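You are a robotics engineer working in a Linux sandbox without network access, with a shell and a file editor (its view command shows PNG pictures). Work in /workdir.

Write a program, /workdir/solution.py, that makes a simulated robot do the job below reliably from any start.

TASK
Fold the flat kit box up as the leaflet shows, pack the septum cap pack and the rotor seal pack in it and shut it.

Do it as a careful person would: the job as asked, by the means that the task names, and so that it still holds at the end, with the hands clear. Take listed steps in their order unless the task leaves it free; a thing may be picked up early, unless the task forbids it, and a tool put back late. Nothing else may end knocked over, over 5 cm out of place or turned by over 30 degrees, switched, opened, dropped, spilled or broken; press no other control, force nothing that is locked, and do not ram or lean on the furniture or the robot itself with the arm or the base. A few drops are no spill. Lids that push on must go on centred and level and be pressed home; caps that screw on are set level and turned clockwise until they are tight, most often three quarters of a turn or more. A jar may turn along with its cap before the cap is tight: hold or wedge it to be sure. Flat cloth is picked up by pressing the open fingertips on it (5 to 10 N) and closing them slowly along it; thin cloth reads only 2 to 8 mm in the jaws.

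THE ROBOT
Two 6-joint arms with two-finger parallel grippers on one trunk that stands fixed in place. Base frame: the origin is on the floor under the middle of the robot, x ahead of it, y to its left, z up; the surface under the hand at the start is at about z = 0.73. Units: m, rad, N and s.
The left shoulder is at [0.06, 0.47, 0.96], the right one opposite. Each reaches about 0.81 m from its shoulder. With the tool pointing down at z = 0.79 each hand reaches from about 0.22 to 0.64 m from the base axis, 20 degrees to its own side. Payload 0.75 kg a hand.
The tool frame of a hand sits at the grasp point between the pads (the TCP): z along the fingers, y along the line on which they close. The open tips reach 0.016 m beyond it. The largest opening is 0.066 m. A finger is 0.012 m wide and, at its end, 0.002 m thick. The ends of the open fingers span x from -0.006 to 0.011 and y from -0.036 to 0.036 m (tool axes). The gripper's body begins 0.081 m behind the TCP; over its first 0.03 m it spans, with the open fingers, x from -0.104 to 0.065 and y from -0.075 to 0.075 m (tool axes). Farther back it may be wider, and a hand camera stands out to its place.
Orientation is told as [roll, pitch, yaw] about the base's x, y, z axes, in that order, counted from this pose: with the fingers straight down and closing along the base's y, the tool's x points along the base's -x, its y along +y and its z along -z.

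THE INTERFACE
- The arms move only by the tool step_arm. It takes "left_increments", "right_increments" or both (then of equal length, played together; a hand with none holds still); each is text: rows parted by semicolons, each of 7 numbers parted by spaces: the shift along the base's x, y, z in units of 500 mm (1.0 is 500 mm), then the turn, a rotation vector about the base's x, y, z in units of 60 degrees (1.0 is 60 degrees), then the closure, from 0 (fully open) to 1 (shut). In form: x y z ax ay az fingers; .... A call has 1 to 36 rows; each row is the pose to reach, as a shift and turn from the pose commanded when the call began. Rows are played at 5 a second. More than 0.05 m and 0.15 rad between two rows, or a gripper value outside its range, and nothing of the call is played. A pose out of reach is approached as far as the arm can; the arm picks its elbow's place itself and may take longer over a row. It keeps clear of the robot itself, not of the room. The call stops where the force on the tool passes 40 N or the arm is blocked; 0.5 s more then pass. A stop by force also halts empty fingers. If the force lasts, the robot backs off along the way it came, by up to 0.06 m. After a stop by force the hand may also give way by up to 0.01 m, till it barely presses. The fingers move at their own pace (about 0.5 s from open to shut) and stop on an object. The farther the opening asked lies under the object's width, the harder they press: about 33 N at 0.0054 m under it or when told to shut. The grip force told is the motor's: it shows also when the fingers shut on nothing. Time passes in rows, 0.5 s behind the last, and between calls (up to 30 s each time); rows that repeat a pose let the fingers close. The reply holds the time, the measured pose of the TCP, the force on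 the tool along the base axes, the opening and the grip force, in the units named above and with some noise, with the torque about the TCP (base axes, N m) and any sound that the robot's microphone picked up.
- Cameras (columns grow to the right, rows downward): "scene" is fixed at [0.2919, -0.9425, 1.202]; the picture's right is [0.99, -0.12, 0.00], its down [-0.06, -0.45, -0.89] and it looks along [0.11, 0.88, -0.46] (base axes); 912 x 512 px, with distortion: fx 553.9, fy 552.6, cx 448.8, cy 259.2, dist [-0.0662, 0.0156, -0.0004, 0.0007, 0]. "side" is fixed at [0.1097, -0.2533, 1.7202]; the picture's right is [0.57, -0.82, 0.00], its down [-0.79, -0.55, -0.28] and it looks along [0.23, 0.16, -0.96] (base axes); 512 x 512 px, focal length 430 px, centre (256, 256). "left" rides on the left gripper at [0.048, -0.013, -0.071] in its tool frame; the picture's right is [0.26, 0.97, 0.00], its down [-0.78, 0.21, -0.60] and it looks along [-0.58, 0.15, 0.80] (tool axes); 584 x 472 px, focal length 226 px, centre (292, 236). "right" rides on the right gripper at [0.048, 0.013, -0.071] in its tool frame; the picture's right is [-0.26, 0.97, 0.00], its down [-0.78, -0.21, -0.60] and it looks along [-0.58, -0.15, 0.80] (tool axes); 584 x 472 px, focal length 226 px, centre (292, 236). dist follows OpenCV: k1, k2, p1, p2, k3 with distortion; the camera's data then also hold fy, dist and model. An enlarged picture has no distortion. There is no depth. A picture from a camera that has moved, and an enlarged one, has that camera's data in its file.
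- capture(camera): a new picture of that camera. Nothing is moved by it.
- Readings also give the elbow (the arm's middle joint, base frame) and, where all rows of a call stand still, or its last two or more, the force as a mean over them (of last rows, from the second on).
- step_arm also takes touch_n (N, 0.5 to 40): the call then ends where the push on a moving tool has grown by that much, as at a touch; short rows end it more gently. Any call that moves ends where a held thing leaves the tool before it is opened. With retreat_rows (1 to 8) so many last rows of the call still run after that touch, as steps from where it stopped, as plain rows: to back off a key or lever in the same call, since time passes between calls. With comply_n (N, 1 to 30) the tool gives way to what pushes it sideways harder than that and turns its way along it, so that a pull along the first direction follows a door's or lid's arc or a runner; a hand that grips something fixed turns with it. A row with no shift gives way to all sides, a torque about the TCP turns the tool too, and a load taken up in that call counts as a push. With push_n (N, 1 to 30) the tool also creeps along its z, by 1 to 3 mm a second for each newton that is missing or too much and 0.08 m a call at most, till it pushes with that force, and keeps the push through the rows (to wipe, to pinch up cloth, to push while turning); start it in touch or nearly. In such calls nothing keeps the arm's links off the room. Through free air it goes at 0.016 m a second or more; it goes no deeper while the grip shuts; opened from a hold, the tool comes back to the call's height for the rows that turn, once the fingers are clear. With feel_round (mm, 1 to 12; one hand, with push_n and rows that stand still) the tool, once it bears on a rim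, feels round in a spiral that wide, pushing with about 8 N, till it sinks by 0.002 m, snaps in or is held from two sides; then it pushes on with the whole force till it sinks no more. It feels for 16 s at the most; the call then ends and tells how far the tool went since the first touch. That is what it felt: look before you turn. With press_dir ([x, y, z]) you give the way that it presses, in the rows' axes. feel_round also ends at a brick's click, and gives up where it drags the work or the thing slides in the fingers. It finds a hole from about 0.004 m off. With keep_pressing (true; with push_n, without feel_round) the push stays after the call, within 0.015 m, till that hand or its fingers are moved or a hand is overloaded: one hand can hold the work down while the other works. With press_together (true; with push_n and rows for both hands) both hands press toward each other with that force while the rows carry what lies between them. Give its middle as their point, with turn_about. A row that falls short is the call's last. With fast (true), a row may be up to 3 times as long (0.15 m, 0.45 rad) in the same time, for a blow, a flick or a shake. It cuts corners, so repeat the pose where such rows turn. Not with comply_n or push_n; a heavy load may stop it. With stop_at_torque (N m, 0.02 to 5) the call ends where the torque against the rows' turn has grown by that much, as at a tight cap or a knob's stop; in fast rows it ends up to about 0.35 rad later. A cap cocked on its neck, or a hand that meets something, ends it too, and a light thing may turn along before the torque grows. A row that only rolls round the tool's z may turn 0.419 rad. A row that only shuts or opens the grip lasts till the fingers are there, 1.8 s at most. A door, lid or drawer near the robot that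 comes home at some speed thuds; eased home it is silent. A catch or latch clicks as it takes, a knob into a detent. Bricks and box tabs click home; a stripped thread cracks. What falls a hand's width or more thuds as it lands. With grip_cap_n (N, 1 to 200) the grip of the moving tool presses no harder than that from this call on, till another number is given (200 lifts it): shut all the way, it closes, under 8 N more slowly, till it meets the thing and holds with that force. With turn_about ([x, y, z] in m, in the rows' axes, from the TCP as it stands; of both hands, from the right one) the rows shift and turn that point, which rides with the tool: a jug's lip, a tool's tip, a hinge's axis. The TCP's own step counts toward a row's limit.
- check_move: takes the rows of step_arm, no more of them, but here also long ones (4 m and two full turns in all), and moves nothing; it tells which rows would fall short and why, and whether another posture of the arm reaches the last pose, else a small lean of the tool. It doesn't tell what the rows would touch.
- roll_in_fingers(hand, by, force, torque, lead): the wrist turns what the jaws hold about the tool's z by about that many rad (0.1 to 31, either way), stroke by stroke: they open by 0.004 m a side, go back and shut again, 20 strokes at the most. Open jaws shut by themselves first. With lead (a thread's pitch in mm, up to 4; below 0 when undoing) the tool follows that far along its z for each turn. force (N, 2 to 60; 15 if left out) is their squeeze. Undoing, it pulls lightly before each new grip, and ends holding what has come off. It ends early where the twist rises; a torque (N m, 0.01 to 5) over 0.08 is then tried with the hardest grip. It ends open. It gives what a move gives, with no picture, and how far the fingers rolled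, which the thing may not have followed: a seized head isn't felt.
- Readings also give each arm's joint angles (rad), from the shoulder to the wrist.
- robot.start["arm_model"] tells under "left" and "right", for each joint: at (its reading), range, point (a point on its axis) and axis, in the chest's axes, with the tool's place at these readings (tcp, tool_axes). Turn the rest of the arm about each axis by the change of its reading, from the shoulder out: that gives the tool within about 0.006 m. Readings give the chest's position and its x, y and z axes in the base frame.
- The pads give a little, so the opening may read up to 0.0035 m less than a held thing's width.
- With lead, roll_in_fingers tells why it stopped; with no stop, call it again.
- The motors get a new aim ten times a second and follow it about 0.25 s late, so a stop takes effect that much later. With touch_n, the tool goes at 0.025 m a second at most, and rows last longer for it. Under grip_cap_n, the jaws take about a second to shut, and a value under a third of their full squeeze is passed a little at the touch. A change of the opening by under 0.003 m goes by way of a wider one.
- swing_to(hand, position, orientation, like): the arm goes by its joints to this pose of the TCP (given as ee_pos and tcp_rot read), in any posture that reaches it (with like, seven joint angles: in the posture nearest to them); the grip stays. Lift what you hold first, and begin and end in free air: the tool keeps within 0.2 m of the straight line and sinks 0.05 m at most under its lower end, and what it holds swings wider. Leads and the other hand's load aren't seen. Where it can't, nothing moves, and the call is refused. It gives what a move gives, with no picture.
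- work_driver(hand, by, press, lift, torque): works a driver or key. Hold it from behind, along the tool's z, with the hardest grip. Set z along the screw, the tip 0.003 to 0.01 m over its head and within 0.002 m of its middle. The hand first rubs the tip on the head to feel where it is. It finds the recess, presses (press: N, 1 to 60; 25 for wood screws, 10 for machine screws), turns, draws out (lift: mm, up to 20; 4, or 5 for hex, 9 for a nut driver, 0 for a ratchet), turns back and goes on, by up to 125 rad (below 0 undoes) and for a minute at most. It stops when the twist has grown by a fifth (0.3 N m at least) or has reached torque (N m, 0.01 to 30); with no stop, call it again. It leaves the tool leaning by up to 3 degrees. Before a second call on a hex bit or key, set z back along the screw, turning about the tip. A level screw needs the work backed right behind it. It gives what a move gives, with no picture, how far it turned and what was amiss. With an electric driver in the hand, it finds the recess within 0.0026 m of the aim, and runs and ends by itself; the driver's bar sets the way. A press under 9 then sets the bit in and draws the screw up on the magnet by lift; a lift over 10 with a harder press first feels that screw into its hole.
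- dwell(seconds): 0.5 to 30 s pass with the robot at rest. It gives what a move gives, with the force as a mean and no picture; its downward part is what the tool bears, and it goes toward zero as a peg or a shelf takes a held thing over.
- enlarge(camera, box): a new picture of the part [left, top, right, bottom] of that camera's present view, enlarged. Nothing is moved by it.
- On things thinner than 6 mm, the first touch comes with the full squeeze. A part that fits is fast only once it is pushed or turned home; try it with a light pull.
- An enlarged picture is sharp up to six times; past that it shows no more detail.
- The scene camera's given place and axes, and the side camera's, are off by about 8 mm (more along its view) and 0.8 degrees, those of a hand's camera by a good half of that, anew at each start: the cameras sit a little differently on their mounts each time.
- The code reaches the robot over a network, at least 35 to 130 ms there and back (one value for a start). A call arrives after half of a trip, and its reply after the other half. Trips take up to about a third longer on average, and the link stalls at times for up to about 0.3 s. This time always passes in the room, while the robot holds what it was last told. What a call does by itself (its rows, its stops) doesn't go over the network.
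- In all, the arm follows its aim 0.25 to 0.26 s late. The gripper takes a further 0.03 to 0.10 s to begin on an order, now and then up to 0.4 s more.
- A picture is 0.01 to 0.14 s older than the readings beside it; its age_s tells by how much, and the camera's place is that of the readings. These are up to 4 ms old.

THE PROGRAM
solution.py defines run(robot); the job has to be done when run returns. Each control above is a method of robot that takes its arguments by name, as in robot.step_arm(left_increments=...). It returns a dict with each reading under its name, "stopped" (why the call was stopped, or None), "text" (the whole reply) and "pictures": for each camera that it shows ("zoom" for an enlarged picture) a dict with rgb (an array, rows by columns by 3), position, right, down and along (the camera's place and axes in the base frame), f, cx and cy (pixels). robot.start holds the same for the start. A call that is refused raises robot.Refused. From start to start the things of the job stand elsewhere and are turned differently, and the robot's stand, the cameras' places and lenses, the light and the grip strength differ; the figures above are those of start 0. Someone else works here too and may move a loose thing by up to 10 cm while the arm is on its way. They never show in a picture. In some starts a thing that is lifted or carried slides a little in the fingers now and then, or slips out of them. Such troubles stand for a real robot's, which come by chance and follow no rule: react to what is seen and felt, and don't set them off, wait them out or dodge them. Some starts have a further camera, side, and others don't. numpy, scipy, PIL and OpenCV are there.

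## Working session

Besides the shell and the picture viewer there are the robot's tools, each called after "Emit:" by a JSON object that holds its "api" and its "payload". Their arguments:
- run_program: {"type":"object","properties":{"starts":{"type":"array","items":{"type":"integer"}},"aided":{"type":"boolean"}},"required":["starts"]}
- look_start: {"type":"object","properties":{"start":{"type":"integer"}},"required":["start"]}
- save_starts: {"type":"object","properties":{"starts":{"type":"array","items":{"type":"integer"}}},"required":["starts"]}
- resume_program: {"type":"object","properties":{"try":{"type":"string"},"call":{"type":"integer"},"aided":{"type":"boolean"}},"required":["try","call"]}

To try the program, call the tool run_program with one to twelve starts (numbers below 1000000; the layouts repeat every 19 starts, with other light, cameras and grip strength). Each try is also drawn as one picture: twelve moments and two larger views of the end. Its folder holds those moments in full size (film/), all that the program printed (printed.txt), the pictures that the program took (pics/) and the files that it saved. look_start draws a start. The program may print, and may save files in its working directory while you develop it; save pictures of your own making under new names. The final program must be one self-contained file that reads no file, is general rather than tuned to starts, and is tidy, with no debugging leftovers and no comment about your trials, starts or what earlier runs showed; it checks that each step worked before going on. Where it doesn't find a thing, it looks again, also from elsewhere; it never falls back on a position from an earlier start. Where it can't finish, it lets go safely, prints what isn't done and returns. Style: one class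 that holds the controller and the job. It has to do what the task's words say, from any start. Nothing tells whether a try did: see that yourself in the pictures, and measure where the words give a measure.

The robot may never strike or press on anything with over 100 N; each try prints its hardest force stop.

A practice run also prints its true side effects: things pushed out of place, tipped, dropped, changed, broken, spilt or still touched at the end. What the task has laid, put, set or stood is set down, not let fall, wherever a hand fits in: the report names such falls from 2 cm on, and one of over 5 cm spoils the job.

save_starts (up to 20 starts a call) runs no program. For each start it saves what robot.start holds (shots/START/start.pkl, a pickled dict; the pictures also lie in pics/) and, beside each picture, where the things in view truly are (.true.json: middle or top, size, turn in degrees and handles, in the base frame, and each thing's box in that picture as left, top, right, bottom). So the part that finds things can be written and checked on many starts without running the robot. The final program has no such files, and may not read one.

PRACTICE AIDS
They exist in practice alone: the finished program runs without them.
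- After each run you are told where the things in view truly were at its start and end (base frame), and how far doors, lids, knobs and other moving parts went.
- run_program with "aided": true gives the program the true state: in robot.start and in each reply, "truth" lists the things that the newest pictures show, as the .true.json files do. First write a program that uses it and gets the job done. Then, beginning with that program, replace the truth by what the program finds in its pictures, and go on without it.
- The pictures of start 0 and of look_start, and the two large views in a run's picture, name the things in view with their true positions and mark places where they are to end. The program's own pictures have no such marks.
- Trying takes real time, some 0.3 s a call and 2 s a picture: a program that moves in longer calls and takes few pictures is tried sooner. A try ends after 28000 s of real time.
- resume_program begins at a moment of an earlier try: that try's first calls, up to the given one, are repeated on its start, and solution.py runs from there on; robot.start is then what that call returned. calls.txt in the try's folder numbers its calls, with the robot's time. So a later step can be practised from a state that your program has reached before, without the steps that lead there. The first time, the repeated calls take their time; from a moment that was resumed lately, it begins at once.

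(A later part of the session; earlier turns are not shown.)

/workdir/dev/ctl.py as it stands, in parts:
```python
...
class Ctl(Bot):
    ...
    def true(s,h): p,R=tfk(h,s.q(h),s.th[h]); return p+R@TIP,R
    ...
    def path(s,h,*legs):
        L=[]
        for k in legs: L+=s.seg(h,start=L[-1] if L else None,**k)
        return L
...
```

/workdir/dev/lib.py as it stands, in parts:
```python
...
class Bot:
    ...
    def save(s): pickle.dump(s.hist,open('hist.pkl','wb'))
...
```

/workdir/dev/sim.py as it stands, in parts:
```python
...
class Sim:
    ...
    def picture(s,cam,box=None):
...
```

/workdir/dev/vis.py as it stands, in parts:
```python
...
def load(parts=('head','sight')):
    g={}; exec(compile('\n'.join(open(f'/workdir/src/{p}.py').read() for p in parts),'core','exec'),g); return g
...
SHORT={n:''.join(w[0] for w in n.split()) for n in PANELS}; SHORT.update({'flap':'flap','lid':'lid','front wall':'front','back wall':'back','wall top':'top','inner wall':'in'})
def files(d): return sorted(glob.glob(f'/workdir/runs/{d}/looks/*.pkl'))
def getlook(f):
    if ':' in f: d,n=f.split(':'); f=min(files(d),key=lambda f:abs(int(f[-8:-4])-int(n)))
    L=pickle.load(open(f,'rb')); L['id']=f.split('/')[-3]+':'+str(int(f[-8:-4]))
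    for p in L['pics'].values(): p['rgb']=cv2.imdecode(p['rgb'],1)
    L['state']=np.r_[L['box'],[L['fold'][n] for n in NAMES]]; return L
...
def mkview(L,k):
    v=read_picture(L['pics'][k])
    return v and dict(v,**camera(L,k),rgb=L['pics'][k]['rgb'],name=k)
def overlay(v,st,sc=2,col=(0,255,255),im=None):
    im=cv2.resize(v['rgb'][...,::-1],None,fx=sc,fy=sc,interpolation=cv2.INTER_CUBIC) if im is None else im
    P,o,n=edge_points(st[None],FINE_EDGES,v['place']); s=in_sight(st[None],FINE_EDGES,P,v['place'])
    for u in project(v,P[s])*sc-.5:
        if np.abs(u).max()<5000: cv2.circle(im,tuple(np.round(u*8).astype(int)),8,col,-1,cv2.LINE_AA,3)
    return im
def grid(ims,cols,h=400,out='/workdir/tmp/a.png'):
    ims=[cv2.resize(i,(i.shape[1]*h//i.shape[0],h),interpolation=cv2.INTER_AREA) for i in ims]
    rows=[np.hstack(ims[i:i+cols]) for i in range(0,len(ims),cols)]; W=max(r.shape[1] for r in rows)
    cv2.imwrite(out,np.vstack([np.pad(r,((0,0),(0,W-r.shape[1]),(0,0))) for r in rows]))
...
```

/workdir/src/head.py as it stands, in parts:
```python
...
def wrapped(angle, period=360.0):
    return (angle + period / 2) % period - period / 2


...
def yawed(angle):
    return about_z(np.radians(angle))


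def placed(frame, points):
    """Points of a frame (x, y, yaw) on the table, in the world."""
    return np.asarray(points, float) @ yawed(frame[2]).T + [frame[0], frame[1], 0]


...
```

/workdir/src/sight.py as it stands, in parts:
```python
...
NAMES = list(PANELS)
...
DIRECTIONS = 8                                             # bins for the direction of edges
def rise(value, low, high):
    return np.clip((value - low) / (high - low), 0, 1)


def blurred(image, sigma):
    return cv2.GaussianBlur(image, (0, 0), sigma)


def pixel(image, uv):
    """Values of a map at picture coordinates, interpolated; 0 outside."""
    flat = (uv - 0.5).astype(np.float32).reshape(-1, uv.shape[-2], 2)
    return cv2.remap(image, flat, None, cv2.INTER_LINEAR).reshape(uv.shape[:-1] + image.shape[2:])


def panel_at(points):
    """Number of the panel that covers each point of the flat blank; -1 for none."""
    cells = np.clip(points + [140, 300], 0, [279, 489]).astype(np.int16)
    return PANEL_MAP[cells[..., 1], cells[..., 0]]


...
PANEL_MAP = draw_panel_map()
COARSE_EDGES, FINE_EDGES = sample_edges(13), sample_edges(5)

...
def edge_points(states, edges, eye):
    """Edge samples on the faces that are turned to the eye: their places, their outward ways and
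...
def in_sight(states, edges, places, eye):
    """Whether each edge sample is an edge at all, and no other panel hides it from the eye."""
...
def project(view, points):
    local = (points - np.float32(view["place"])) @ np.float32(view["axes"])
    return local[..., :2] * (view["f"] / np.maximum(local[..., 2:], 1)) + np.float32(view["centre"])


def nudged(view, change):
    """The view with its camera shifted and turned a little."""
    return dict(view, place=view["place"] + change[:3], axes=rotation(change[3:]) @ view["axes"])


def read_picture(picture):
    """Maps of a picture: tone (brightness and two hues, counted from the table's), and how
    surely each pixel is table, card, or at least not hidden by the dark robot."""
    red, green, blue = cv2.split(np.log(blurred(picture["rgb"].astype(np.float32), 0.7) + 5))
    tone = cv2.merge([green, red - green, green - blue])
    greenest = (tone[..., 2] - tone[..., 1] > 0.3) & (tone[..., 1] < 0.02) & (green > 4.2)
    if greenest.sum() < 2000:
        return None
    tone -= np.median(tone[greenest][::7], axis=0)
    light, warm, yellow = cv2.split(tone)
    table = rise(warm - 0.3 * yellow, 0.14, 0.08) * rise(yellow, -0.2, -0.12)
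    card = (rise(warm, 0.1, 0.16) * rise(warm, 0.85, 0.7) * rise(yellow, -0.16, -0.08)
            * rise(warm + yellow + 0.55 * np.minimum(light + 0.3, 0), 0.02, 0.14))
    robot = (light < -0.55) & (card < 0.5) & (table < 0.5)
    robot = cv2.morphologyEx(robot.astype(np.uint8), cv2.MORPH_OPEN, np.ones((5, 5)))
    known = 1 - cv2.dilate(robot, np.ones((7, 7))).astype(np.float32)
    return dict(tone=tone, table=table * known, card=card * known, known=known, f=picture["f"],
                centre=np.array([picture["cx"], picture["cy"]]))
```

View /workdir/tmp/a.png

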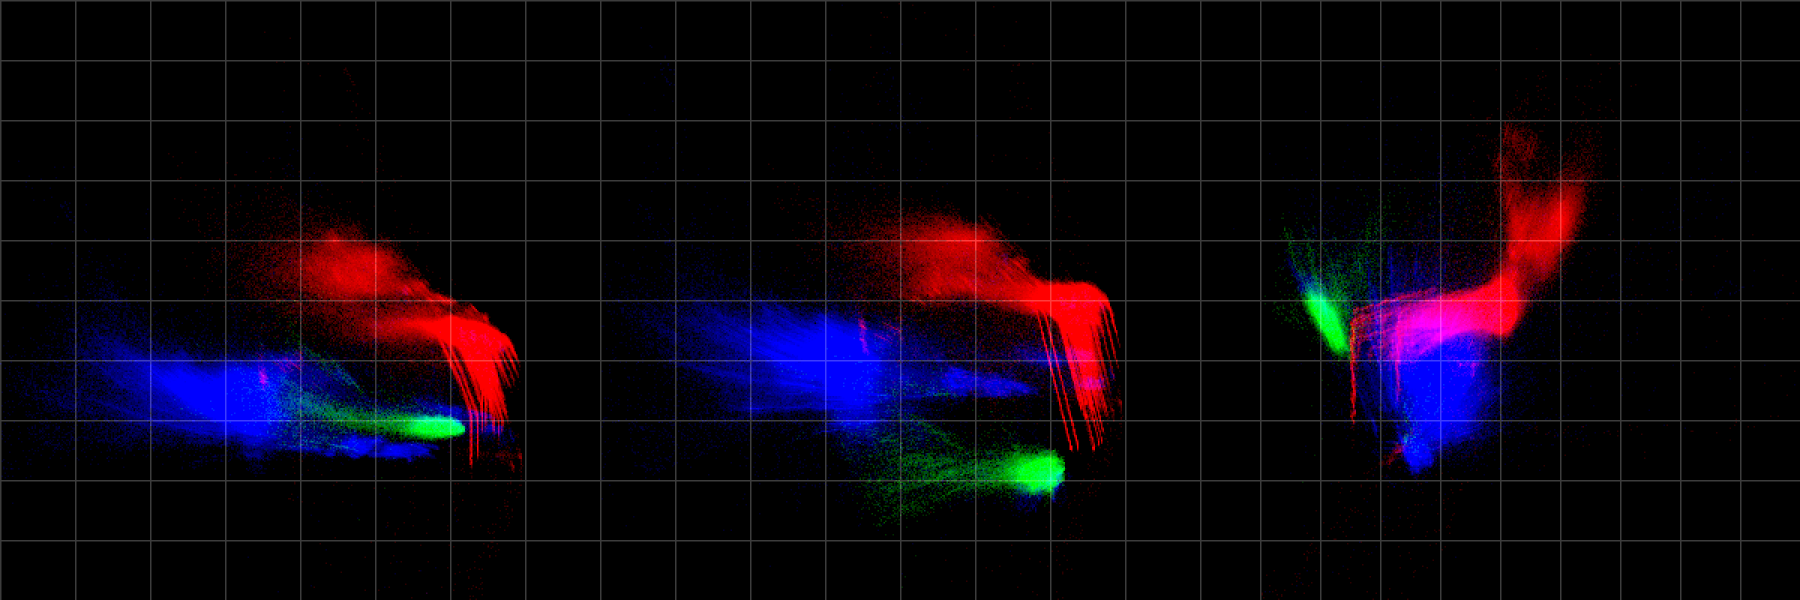

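```bash
cd /workdir && python - <<'E'
s=open('src/sight.py').read()
s=s[:s.index('def read_picture')]+'''def read_picture(picture):
    """Maps of a picture: tone (brightness and two hues, counted from the table's), and how
    surely each pixel is table, card, or at least not hidden by the dark robot."""
    rgb = blurred(picture["rgb"].astype(np.float32), 0.7)
    red, green, blue = cv2.split(np.log(rgb + 5))
    tone = cv2.merge([green, red - green, green - blue])
    greenest = (tone[..., 2] - tone[..., 1] > 0.3) & (tone[..., 1] < 0.02) & (green > 4.2)
    if greenest.sum() < 2000:
        return None
    tone -= np.median(tone[greenest][::7], axis=0)
    light, warm, yellow = cv2.split(tone)
    glare = rise(rgb[..., 0], 238, 248) * rise(rgb[..., 2], 250, 240)
    table = rise(warm, 0.14, 0.09) * rise(yellow, -0.2, -0.14) * (1 - glare)
    card = rise(warm + yellow + 0.17 * np.minimum(light, 0), 0.12, 0.22) * rise(warm, 0.17, 0.23)
    card = np.maximum(card, glare) * rise(warm, 0.8, 0.65)
    robot = (light < -0.55) & (card < 0.5) & (table < 0.5)
    robot = cv2.morphologyEx(robot.astype(np.uint8), cv2.MORPH_OPEN, np.ones((5, 5)))
    known = 1 - cv2.dilate(robot, np.ones((7, 7))).astype(np.float32)
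    return dict(tone=tone, kinds=cv2.merge([table * known, card * known, known]), f=picture["f"],
                centre=np.array([picture["cx"], picture["cy"]]))


def edge_maps(view, spot, reach):
    """The view at a size to suit the reach (mm at the spot), with maps of how near each pixel
    is to an edge of each direction."""
    size = min(1, 0.75 * max(np.linalg.norm(view["place"] - spot), 150) / view["f"])
    shrunk = partial(cv2.resize, dsize=None, fx=size, fy=size, interpolation=cv2.INTER_AREA)
    tone = shrunk(view["tone"]) * np.float32([1, 1.5, 0.7])
    x, y = (cv2.Sobel(tone, -1, dx, 1 - dx, scale=1 / 8) for dx in (1, 0))
    a, b = (blurred(part @ np.ones(3, "f"), 0.7) for part in (x * x - y * y, 2 * x * y))
    power = np.hypot(a, b) + 1e-9
    ridge = power / (power + 0.035 ** 2) * (power / cv2.dilate(power, np.ones((5, 5)))) ** 2
    maps = [np.maximum(a * cos(turn).astype("f") + b * sin(turn).astype("f"), 0) / power
            for turn in np.arange(DIRECTIONS) * 360 / DIRECTIONS]
    width = 0.75 * reach
    near = [np.minimum(blurred(ridge * part ** 3, width) * (1.25 * width + 0.5), 1) for part in maps]
    pad = partial(np.pad, pad_width=((1, 1), (1, 1), (0, 0)))
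    return dict(view, f=view["f"] * size, centre=view["centre"] * size + 1, reach=reach,
                near=pad(np.dstack(near)), kinds=pad(blurred(shrunk(view["kinds"]), width / 2)))


def evidence(view, places, outs, normals):
    """For edge samples: how far each speaks for an edge of card there, and its weight."""
    def cell(uv):
        return (np.clip(uv[..., 1], 0, height - 1).astype(np.int32) * width
                + np.clip(uv[..., 0], 0, width - 1).astype(np.int32))

    height, width, _ = view["kinds"].shape
    uv, step = project(view, places), 2.5 + view["reach"]
    inner, along = project(view, places - step * outs), project(view, places + np.cross(outs, normals)) - uv
    direction = np.arctan2(along[..., 0], -along[..., 1]) * (DIRECTIONS / np.pi)
    edge = view["near"].ravel()[cell(uv) * DIRECTIONS + np.rint(direction).astype(np.int32) % DIRECTIONS]
    kinds = view["kinds"].reshape(-1, 3)
    within, beyond, known = kinds[cell(inner)], kinds[cell(2 * uv - inner)], kinds[cell(uv), 2]
    weight = np.minimum(np.hypot(along[..., 0], along[..., 1]) * 1.6, 1) * known
    return edge * within[..., 1] * (0.8 + 0.5 * beyond[..., 0]) - 0.25 - 0.6 * within[..., 0], weight


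def subset(edges, chosen):
    return tuple(part[chosen] for part in edges)


def rate_folds(views, states, panels):
    """How well the edges of these panels fit the views, for each state."""
    edges, total = subset(COARSE_EDGES, np.isin(COARSE_EDGES[0], panels)), 0
    for view in views:
        places, outs, normals = edge_points(states, edges, view["place"])
        value, weight = evidence(view, places, outs, normals)
        total += (value * weight * in_sight(states, edges, places, view["place"])).sum(1)
    return total - 1000 * (places[..., 2].min(1) < -2)


def rate_poses(views, state, shifts, panels):
    """How well these panels fit the views once the box is shifted and turned."""
    edges, total = subset(COARSE_EDGES, np.isin(COARSE_EDGES[0], panels)), 0
    turns = np.float32([yawed(turn).T for turn in shifts[:, 2]])
    centre = np.float32([*state[:2], 0])
    centres = np.float32(centre + shifts * [1, 1, 0])[:, None]
    for view in views:
        parts = edge_points(state[None], edges, view["place"])
        places, outs, normals = (part[in_sight(state[None], edges, parts[0], view["place"])]
                                 for part in parts)
        value, weight = evidence(view, (places - centre) @ turns + centres, outs @ turns, normals @ turns)
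        total += (value * weight).sum(1)
    return total


def lattice(*ranges):
    return np.stack(np.meshgrid(*ranges, indexing="ij"), -1).reshape(-1, len(ranges))


def match_edges(view, state, reach, panels):
    """Looks for each visible edge sample across its line. Gives how it moves with the state and
    the camera, how far off the edge was found, and how clear that is (all in mm there)."""
    edges, eye = subset(FINE_EDGES, np.isin(FINE_EDGES[0], panels)), view["place"]
    places = edge_points(state[None], edges, eye)[0]
    known = pixel(view["kinds"], project(view, places))[0, :, 2] > 0.5
    edges = subset(edges, in_sight(state[None], edges, places, eye)[0] & known)
    if not len(edges[0]):
        return np.zeros((0, len(state) + 6)), np.zeros(0), np.zeros(0)
    places, outs, normals = edge_points(state + np.vstack([0 * state, 0.05 * np.eye(len(state))]), edges, eye)
    moved, place, out, normal = project(view, places), places[0], outs[0], normals[0]
    uv, scale = moved[0], view["f"] / np.linalg.norm(place - eye, axis=1)[:, None]
    along = project(view, place + np.cross(out, normal)) - uv
    length = np.linalg.norm(along, axis=1, keepdims=True) + 1e-9
    across = along[:, ::-1] * [1, -1] / length
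    spread = np.sum(across * (project(view, place + out) - uv), 1, keepdims=True)
    across, scale = across * np.sign(spread), np.maximum(scale, 0.7)
    cut = np.sum(across * (project(view, place - CARD * normal) - uv), 1, keepdims=True) / scale
    offsets = np.arange(-reach, reach + 0.01, 0.25)

    def line(start):
        return uv[:, None] + (across * scale)[:, None] * (offsets + start)[..., None]

    def contrast(start):
        change = sum(pixel(view["tone"], line(start + 0.5) + side * along[:, None])
                     - pixel(view["tone"], line(start - 0.5) + side * along[:, None])
                     for side in (-1.7, 0, 1.7))
        return np.linalg.norm(change * np.float32([1, 1.5, 0.7]), axis=2) / 3

    strength = np.sqrt(contrast(0)) + 0.5 * np.sqrt(contrast(np.maximum(cut, 0) * (edges[3] == 0)[:, None]))
    strength *= pixel(view["kinds"], line(-1.5))[..., 1] * pixel(view["kinds"], line(0))[..., 2]
    best = np.argmax(strength * np.exp(-0.3 * (offsets / reach) ** 2), 1)
    clear = rise(strength.max(1), 0.22, 0.5) * (np.abs(offsets[best]) < reach - 0.1)
    shifts = [(shifted - uv) / 0.05 for shifted in moved[1:]]
    for change in np.diag([0.1] * 3 + [0.001] * 3):
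        shifts.append((project(nudged(view, change), place) - uv) / change.sum())
    clear *= np.minimum(length[:, 0] / 0.8, 1) * rise(np.abs(spread / scale)[:, 0], 0, 0.3)
    return np.sum(np.array(shifts) * across / scale, 2).T, offsets[best], clear


def refine(views, state, slack, reaches, panels=range(len(NAMES))):
    """Fits the state (known within slack) and the cameras (each within its view's "slack") to
    the edges. Gives the state, the cameras' corrections and the covariance of them all."""
    count = len(state)
    prior = np.r_[slack, np.ravel([view["slack"] for view in views])] ** -2.0
    change = np.zeros(len(prior))
    for reach in reaches:
        rows, gaps, weights = [], [], []
        for i, view in enumerate(views):
            columns = np.r_[:count, count + 6 * i:count + 6 * i + 6]
            slopes, gap, weight = match_edges(nudged(view, change[columns[count:]]),
                                              state + change[:count], reach, panels)
            rows.append(np.zeros((len(gap), len(prior))))
            rows[-1][:, columns] = slopes
            gaps.append(gap)
            weights.append(weight)
        rows, gaps, weights = np.vstack(rows), np.concatenate(gaps), np.concatenate(weights)
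        step, spread = np.zeros(len(prior)), max(reach / 4, 0.6)
        for width in (3 * spread, 2 * spread, spread, spread):
            weight = weights / (1 + ((gaps - rows @ step) / width) ** 2) ** 2 / (2 * width) ** 2
            covariance = np.linalg.inv(rows.T @ (rows * weight[:, None]) + np.diag(prior))
            step = covariance @ (rows.T @ (weight * gaps) - prior * change)
        change += step
    return state + change[:count], change[count:].reshape(-1, 6), covariance
'''
open('src/sight.py','w').write(s)
E
cat >> dev/vis.py <<'E'
RIGID=np.full(18,1e-3); HAND_SLACK=np.r_[[1.]*3,[.004]*3]; SCENE_SLACK=np.r_[[.7]*3,[.0007]*3]
def scene_fix(d):
    # scene camera correction from the survey look, by the true pose
    c=f'/workdir/tmp/fix_{d}.npy'
    if os.path.exists(c): return np.load(c)
    for f in files(d):
        L=getlook(f)
        if L['tag']=='survey': break
    v=mkview(L,'scene'); st=L['state']; spot=np.r_[st[:2],0]
    S=lattice(np.arange(-60,61,5.),np.arange(-60,61,5.),[-3,0,3]); r=rate_poses([edge_maps(v,spot,4)],st,S,range(15)); b=S[r.argmax()]
    s2=st.copy(); s2[:3]+=b
    s3=refine([dict(v,slack=RIGID[:6]*[1,1,1,.01,.01,.01])],s2,np.r_[20,20,5,RIGID[3:]],(8,5,3))[0]
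    # camera change that does the same
    P=placed([0,0,0],lattice([-120,0,120],[-280,-50,170],[0])); u=project(v,placed(s3,P)).astype('d'); W=placed(st,P); sl=np.r_[[8.]*3,[.014]*3]
    x=least_squares(lambda x:np.r_[(project(nudged(v,x*sl),W)-u).ravel()/2,x],np.full(6,.01),diff_step=None,jac=lambda x:np.array([(np.r_[(project(nudged(v,(x+e)*sl),W)-project(nudged(v,(x-e)*sl),W)).ravel()/2,2*e])/.02 for e in np.eye(6)*.01]).T).x*sl
    x=x+refine([dict(nudged(v,x),slack=sl)],st,RIGID,(6,4,3,2))[1][0]; np.save(c,x); return x
def views_of(L,holding=False):
    V=[]
    for k in L['pics']:
        if k in L['holding'] and not holding: continue
        v=mkview(L,k)
        if v: V.append(dict(nudged(v,scene_fix(L['id'].split(':')[0])),slack=SCENE_SLACK) if k=='scene' else dict(v,slack=HAND_SLACK))
    return V
def diff(a,b,t=2): return ' '.join(f'{n}={b[i]:.0f}{a[i]-b[i]:+.1f}' for i,n in enumerate(['x','y','yaw']+[SHORT[n] for n in NAMES]) if abs(a[i]-b[i])>t)
E
cat > dev/v3.py <<'E'
from vis import *
ims=[]
for a in ['060_start1:230','060_start6:330','057_start2:150','059_start12:364','060_start14:488','058_start7:150']:
    L=getlook(a); V=views_of(L); t=time.time(); st,ch,C=refine(V,L['state'],np.r_[5,5,2,[5]*15],(4,3,2))
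    print(a,round(time.time()-t,2),(st-L['state'])[:3],diff(st,L['state']),'|',(ch*[1,1,1,1000,1000,1000]).ravel(),scene_fix(a.split(':')[0])*[1,1,1,1000,1000,1000])
    ims+=[overlay(nudged(v,c),st,col=(255,0,255)) for v,c in zip(V,ch) if v['name']!='right']
grid(ims,4,400)
E
python dev/v3.py
```

```text
060_start1:230 0.1 [ 0.7 -2.6 -0.1] y=-27-2.6 nbe=92-2.8 | [ 0.8 -0.6  0.1 -7.1 -0.6  2.1 -0.4  0.4  0.6 -0.1  0.7 -0.4] [ 12.6 -25.3 -12.5 -10.7  20.7 -11.6]
060_start6:330 0.08 [ 1.6 -2.  -0.2]  | [ 0.3 -0.   0.4 -2.3  1.   0.9 -0.2  0.   0.4  0.5  0.1  0.2] [ -0.9  -0.9   1.3  17.7  -3.6 -12.6]
057_start2:150 0.16 [-0.1 -0.2 -0. ]  | [-0.1  0.1  0.6 -4.2  0.3  0.2 -0.1 -0.3  0.1  0.8  0.2 -1.1  0.1  0.1 -0.3 -0.1  0.  -0.1] [ 1.4  7.5  2.1 -5.1 -7.8  4.2]
059_start12:364 0.15 [ 0.6 -1.3  0. ] lid=0-2.3 ffe=90+2.1 | [-0.2  1.   0.3 -1.4 -3.2 -3.1 -0.3 -1.4  0.2  0.8 -0.3  1.1  0.2  0.2  0.   0.1  0.   0.3] [-0.6  1.6 16.5  8.5 -5.3  2.8]
060_start14:488 0.17 [ 0.9 -0.2 -0.2] ffe=90+3.3 fbe=89-3.8 | [ 0.1  0.2  1.1 -3.8 -0.5  0.2  0.5 -0.2 -0.1 -1.2 -0.4 -2.4 -0.3  0.   0.2 -0.3 -0.  -0.3] [ 0.1 -4.  -0.  -6.7 -4.7 -2.7]
058_start7:150 0.17 [ 0.3 -0.   0. ] ffe=-38-2.7 | [ 0.4  1.   0.3 -2.5 -0.4  0.4  0.  -0.7 -0.3  0.7  0.1 -0.6 -0.2 -0.1 -0.3  0.3  0.2 -0.1] [ 2.7 13.8 -4.  13.7  1.1 -7.9]
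```

View /workdir/tmp/a.png

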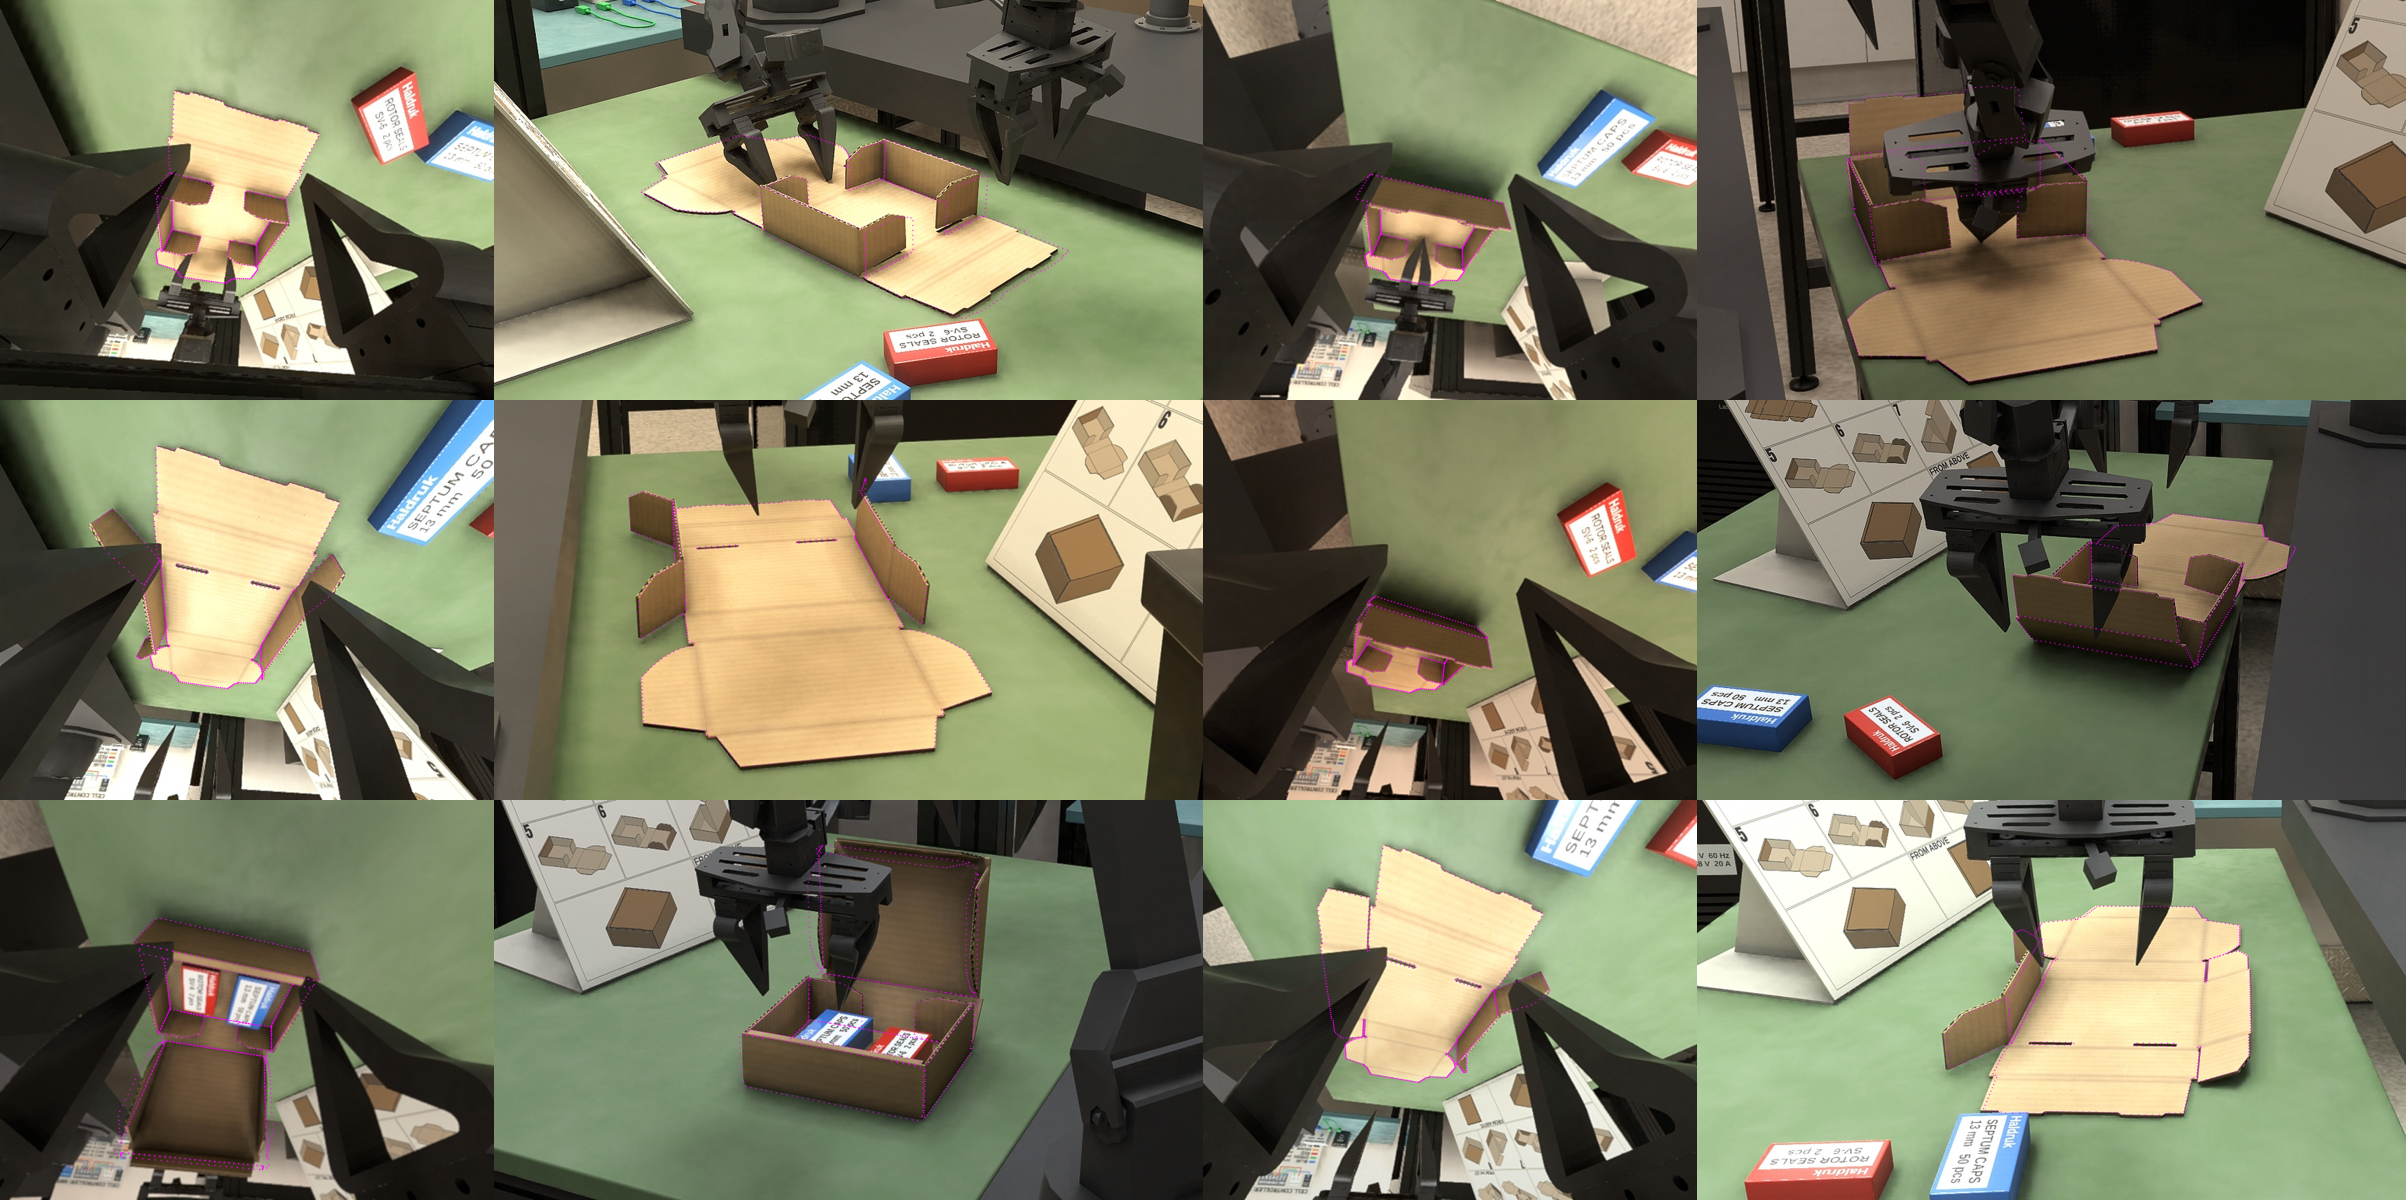

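```bash
cd /workdir && cat > dev/v4.py <<'E'
import glob,pickle,numpy as np
for d in sorted(glob.glob('/workdir/runs/0[56]*_start*')):
    last={}; out=[]
    for f in sorted(glob.glob(d+'/looks/*.pkl')):
        L=pickle.load(open(f,'rb'))
        for n in('flat kit box','septum cap pack','rotor seal pack'):
            if n in L['T']:
                c=np.array(L['T'][n]['centre'][:2])*1000
                if n in last and np.hypot(*(c-last[n]))>(3 if L['tag'] in('calib','survey') else 15) and (L['tag'] in('calib','survey') or (n[0]!='f' and n[:5] not in L['tag']) or (n[0]=='f' and L['tag'][:4] in('move','pack'))): out.append(f"{L['n']} {L['tag'][:14]} {n[:5]} {last[n].round().astype(int)}->{c.round().astype(int)}")
                last[n]=c
    if out: print(d.split('/')[-1],out)
E
python dev/v4.py; cat runs/060_start14/printed.txt | head -5; grep -l -i "someone\|moved" runs/*/calls.txt | head
```

```text
052_start1 ['74 move the septu rotor [413 157]->[453  83]']
059_start0 ['461 shut the lid rotor [359  37]->[347  47]']
060_start1 ['421 raise the back rotor [476 178]->[479 197]']
060_start10 ['468 raise the back septu [474 177]->[479 196]']
060_start14 ['488 shut the lid septu [434  44]->[429  86]', '488 shut the lid rotor [369  46]->[364  86]']
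```

```bash
cd /workdir && cat >> src/sight.py <<'E'


def on_level(view, uv, height):
    """The points at this height that the pixels show; far off for those above the horizon."""
    rays = np.c_[(uv - view["centre"]) / view["f"], np.ones(len(uv))] @ view["axes"].T
    return view["place"] + rays * (height - view["place"][2]) / np.minimum(rays[:, 2:], -0.01)


def in_reach(points):
    return (np.abs(points[:, 0] - 450) < 330) & (np.abs(points[:, 1]) < 600)


def lay_blank(views, poses, slack):
    """Lays the flat blank over the card in the views and off the table, starting from each of
    the poses. Gives the best pose, the cameras' corrections and the share of pixels that agree."""
    def misfit(x, start):
        pose, parts = start + x[:3] * slack, []
        for view, (uv, sign), change in zip(views, samples, x[3:].reshape(-1, 6)):
            points = on_level(nudged(view, change * view["slack"]), uv, CARD)
            x0, y0, _ = ((points - [*pose[:2], 0]) @ yawed(pose[2])).T
            depth = ndimage.map_coordinates(outside, [y0 + 599.5, x0 + 439.5], order=1, mode="nearest")
            parts.append(np.maximum(depth * sign, 0) * 40 / np.linalg.norm(points - view["place"], axis=1))
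        return np.concatenate(parts + [0.5 * x])

    blank = np.pad(PANEL_MAP >= 0, 300).astype(np.uint8)
    outside = cv2.distanceTransform(1 - blank, cv2.DIST_L2, 5) - cv2.distanceTransform(blank, cv2.DIST_L2, 5)
    outside, samples = outside.astype(float), []
    for view in views:
        uv = lattice(*(np.arange(4.5, size, 9) for size in view["tone"].shape[1::-1]))
        table, card, _ = pixel(view["kinds"], uv).T
        keep = (np.abs(card - table) > 0.8) & in_reach(on_level(view, uv, CARD))
        samples.append((uv[keep], np.sign(card - table)[keep]))
    start, fit = min(((start, least_squares(misfit, np.zeros(3 + 6 * len(views)), loss="cauchy",
                                            args=(start,), ftol=1e-3, max_nfev=40))
                      for start in poses), key=lambda pair: pair[1].cost)
    cards = sum((sign > 0).sum() for _, sign in samples)
    return (start + fit.x[:3] * slack, fit.x[3:].reshape(-1, 6) * [view["slack"] for view in views],
            1 - (fit.fun[:-len(fit.x)] > 0.7).sum() / (cards + 30) - 30 / (cards + 30))
E
cat > dev/v5.py <<'E'
from vis import *
import json
ims=[]
for i in range(19):
    S=pickle.load(open(f'/workdir/shots/{i}/start.pkl','rb')); S['pics']=S['pictures']; S['reading']=S; S['errors']={h:np.zeros(17) for h in HANDS}
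    p=S['pics']['scene']; K=np.array([[p['f'],0,p['cx']-.5],[0,p['fy'],p['cy']-.5],[0,0,1]]); K2=K.copy(); K2[1,1]=p['f']; p['rgb']=cv2.undistort(p['rgb'],K,p['dist'],None,K2)
    V=[dict(v,slack=np.r_[[10.]*3,[.014]*3] if v['name']=='scene' else np.r_[[10.]*3,[.06]*3]) for v in(mkview(S,k) for k in('scene','left','right')) if v]
    T=[t for t in json.load(open(f'/workdir/shots/{i}/pics/000_scene.true.json')) if t['name']=='flat kit box'][0]; tr=np.r_[np.array(T['centre'][:2])*1000,wrapped(T['yaw']-180)]
    t=time.time(); P=[]
    for v in V:
        uv=np.argwhere(v['kinds'][::4,::4,1]>.8)[:,::-1]*4+.5; W=on_level(v,uv,CARD); P.append(W[in_reach(W)])
    c=np.median(np.vstack(P),0)
    pose,ch,q=lay_blank(V,[np.r_[placed([*c[:2],y],[0,55,0])[:2],y] for y in range(-180,180,45)],np.array([200,200,60.]))
    print(i,len(V),round(time.time()-t,1),tr,pose-tr,round(q,2))
E
python dev/v5.py
```

```text
Traceback (most recent call last):
  File "/workdir/dev/v5.py", line 8, in <module>
    T=[t for t in json.load(open(f'/workdir/shots/{i}/pics/000_scene.true.json')) if t['name']=='flat kit box'][0]; tr=np.r_[np.array(T['centre'][:2])*1000,wrapped(T['yaw']-180)]
                                                                                     ~^^^^^^^^
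TypeError: string indices must be integers, not 'str'
```

```bash
cd /workdir && head -c 400 shots/0/pics/000_scene.true.json; sed -i "s/for t in json.load(open(f'\/workdir\/shots\/{i}\/pics\/000_scene.true.json')) if/for t in json.load(open(f'\/workdir\/shots\/{i}\/pics\/000_scene.true.json'))['things'] if/" dev/v5.py; python dev/v5.py
```

```text
{"time_s": 0.0, "things": [{"name": "flat kit box", "centre": [0.369, -0.204, 0.731], "size": [0.163, 0.143, 0.003], "yaw": 166.0, "tilt": 0, "foot_top_z": [0.73, 0.733], "box": [377, 288, 494, 343]}, {"name": "septum cap pack", "centre": [0.296, 0.16, 0.742], "size": [0.09, 0.048, 0.024], "yaw": -82.0, "tilt": 0, "foot_top_z": [0.73, 0.754], "box": [372, 208, 402, 235]}, {"name": "flat kit box in0 3 6.9 [ 369. -204.  -14.] [27389.6  -103.8  -121.6] 0.98
1 3 5.5 [268. -72.  24.] [1963.1 -555.5  108.4] 0.97
2 3 4.0 [ 344. -124.    6.] [5829.8   14.3  -80.9] 0.98
3 3 5.3 [ 435. -110.   22.] [10011.8   -95.   -165.4] 0.97
4 3 4.2 [373. -91.  16.] [11969.3  -101.1  -166.7] 0.98
5 3 6.6 [ 384. -140.    5.] [16122.4   -37.6  -140.7] 0.98
6 3 6.8 [ 450. -219.    8.] [  17.2 4111.6  -50.4] 0.97
7 3 6.3 [ 314. -146.  -27.] [185.  -56.4  55.9] 0.91
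8 3 6.9 [406. -63. -40.] [18457.3   -57.3   136.1] 0.97
9 3 4.6 [457. -93. -11.] [9214.7 -129.8 -157.5] 0.96
10 3 5.4 [459. -98.  21.] [10328.2   -88.   -163.3] 0.96
11 3 7.0 [357.  70. -16.] [9242.6  -91.5  183.3] 0.97
12 3 6.9 [ 377. -137.    4.] [    41.4 -14142.1   -166.8] 0.98
13 3 9.8 [404. -46. -30.] [11568.8    -1.8   -23.9] 0.98
14 3 5.9 [410. -68.  31.] [6867.9  -46.1 -166.8] 0.97
15 3 5.4 [457. -70.  11.] [14425.2  -102.2  -174.1] 0.97
16 3 5.4 [ 486. -168.    3.] [15837.5    10.5    -6.6] 0.98
17 3 5.8 [353. -66.   6.] [12107.7  -122.3  -164. ] 0.98
18 3 5.8 [ 430. -132.   25.] [  66.3 9843.9 -173. ] 0.97
```

```bash
cd /workdir && python - <<'E'
s=open('src/sight.py').read()
s=s[:s.index('def lay_blank')]+'''def find_blank(views):
    """Rough pose of the flat blank: where its shape covers most card and least table."""
    ground = lattice(np.arange(0, 900, 6.0), np.arange(-750, 750, 6.0), [CARD])
    plan = sum(pixel(view["kinds"], project(view, ground)) @ np.float32([-1, 1, 0]) for view in views)
    plan, spots = plan.reshape(150, 250), lattice(*[np.arange(-300, 301, 6.0)] * 2, [0])
    fits = {}
    for yaw in range(-180, 180, 4):
        shape = np.float32(panel_at((spots @ yawed(yaw))[:, :2]) >= 0).reshape(101, 101)
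        shape = 1.5 * shape - 0.5 * cv2.dilate(shape, np.ones((11, 11)))
        _, fit, _, (j, i) = cv2.minMaxLoc(cv2.filter2D(plan, -1, shape, borderType=cv2.BORDER_CONSTANT))
        fits[fit] = np.r_[ground[i * 250 + j, :2], yaw]
    return fits[max(fits)]


def lay_over(view, pose):
    """The camera's correction that lays the flat blank over the card and off the table, and the
    share of the pixels that then agree."""
    def depth(change):
        x, y, _ = ((on_level(nudged(view, change), uv, CARD) - [*pose[:2], 0]) @ yawed(pose[2])).T
        return ndimage.map_coordinates(OUTSIDE, [y + 499.5, x + 339.5], order=1, mode="nearest")

    def misfit(x):
        return np.r_[np.sqrt(np.log1p(np.maximum(depth(x * view["slack"]) * weight, 0) ** 2)), x]

    uv = lattice(*(np.arange(4.5, size, 8) for size in view["tone"].shape[1::-1]))
    table, card, _ = pixel(view["kinds"], uv).T
    weight = np.sign(card - table) * 0.15 * view["f"] / np.linalg.norm(on_level(view, uv, CARD) - view["place"], axis=1)
    keep = (np.abs(card - table) > 0.8) & (depth(np.zeros(6)) < 90)
    uv, weight = uv[keep], weight[keep]
    fit = least_squares(misfit, np.zeros(6), ftol=1e-3, max_nfev=40)
    inside = depth(fit.x * view["slack"]) < 0
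    return fit.x * view["slack"], (inside & (weight > 0)).sum() / ((inside | (weight > 0)).sum() + 20)
'''
s=s.replace('''COARSE_EDGES, FINE_EDGES =''','''OUTSIDE = sum(sign * ndimage.distance_transform_edt(np.pad(PANEL_MAP + 1, 200).astype(bool) == (sign < 0))
              for sign in (1, -1))                         # distance from the blank's outline
COARSE_EDGES, FINE_EDGES =''')
open('src/sight.py','w').write(s)
s=open('dev/v5.py').read()
s=s[:s.index('    t=time.time(); P=[]')]+'''    t=time.time(); pose=find_blank(V); t1=time.time()-t
    R=[lay_over(v,pose) for v in V]
    print(i,len(V),round(t1,1),round(time.time()-t,1),tr,pose-tr,find_blank(V[:1])-tr,[round(r[1],2) for r in R])
    if i in(1,7,8,11,14,9): ims+=[overlay(nudged(v,r[0]),np.r_[pose,[0]*15],col=(255,0,255)) for v,r in zip(V,R)]
grid(ims,6,260)
'''
open('dev/v5.py','w').write(s)
E
python dev/v5.py
```

```text
Traceback (most recent call last):
  File "/workdir/dev/v5.py", line 9, in <module>
    t=time.time(); pose=find_blank(V); t1=time.time()-t
                        ~~~~~~~~~~^^^
  File "core", line 468, in find_blank
  File "core", line 468, in <genexpr>
  File "core", line 204, in pixel
cv2.error: OpenCV(4.12.0) /io/opencv/modules/imgproc/src/imgwarp.cpp:1713: error: (-215:Assertion failed) dst.cols < SHRT_MAX && dst.rows < SHRT_MAX && src.cols < SHRT_MAX && src.rows < SHRT_MAX in function 'remap'
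```

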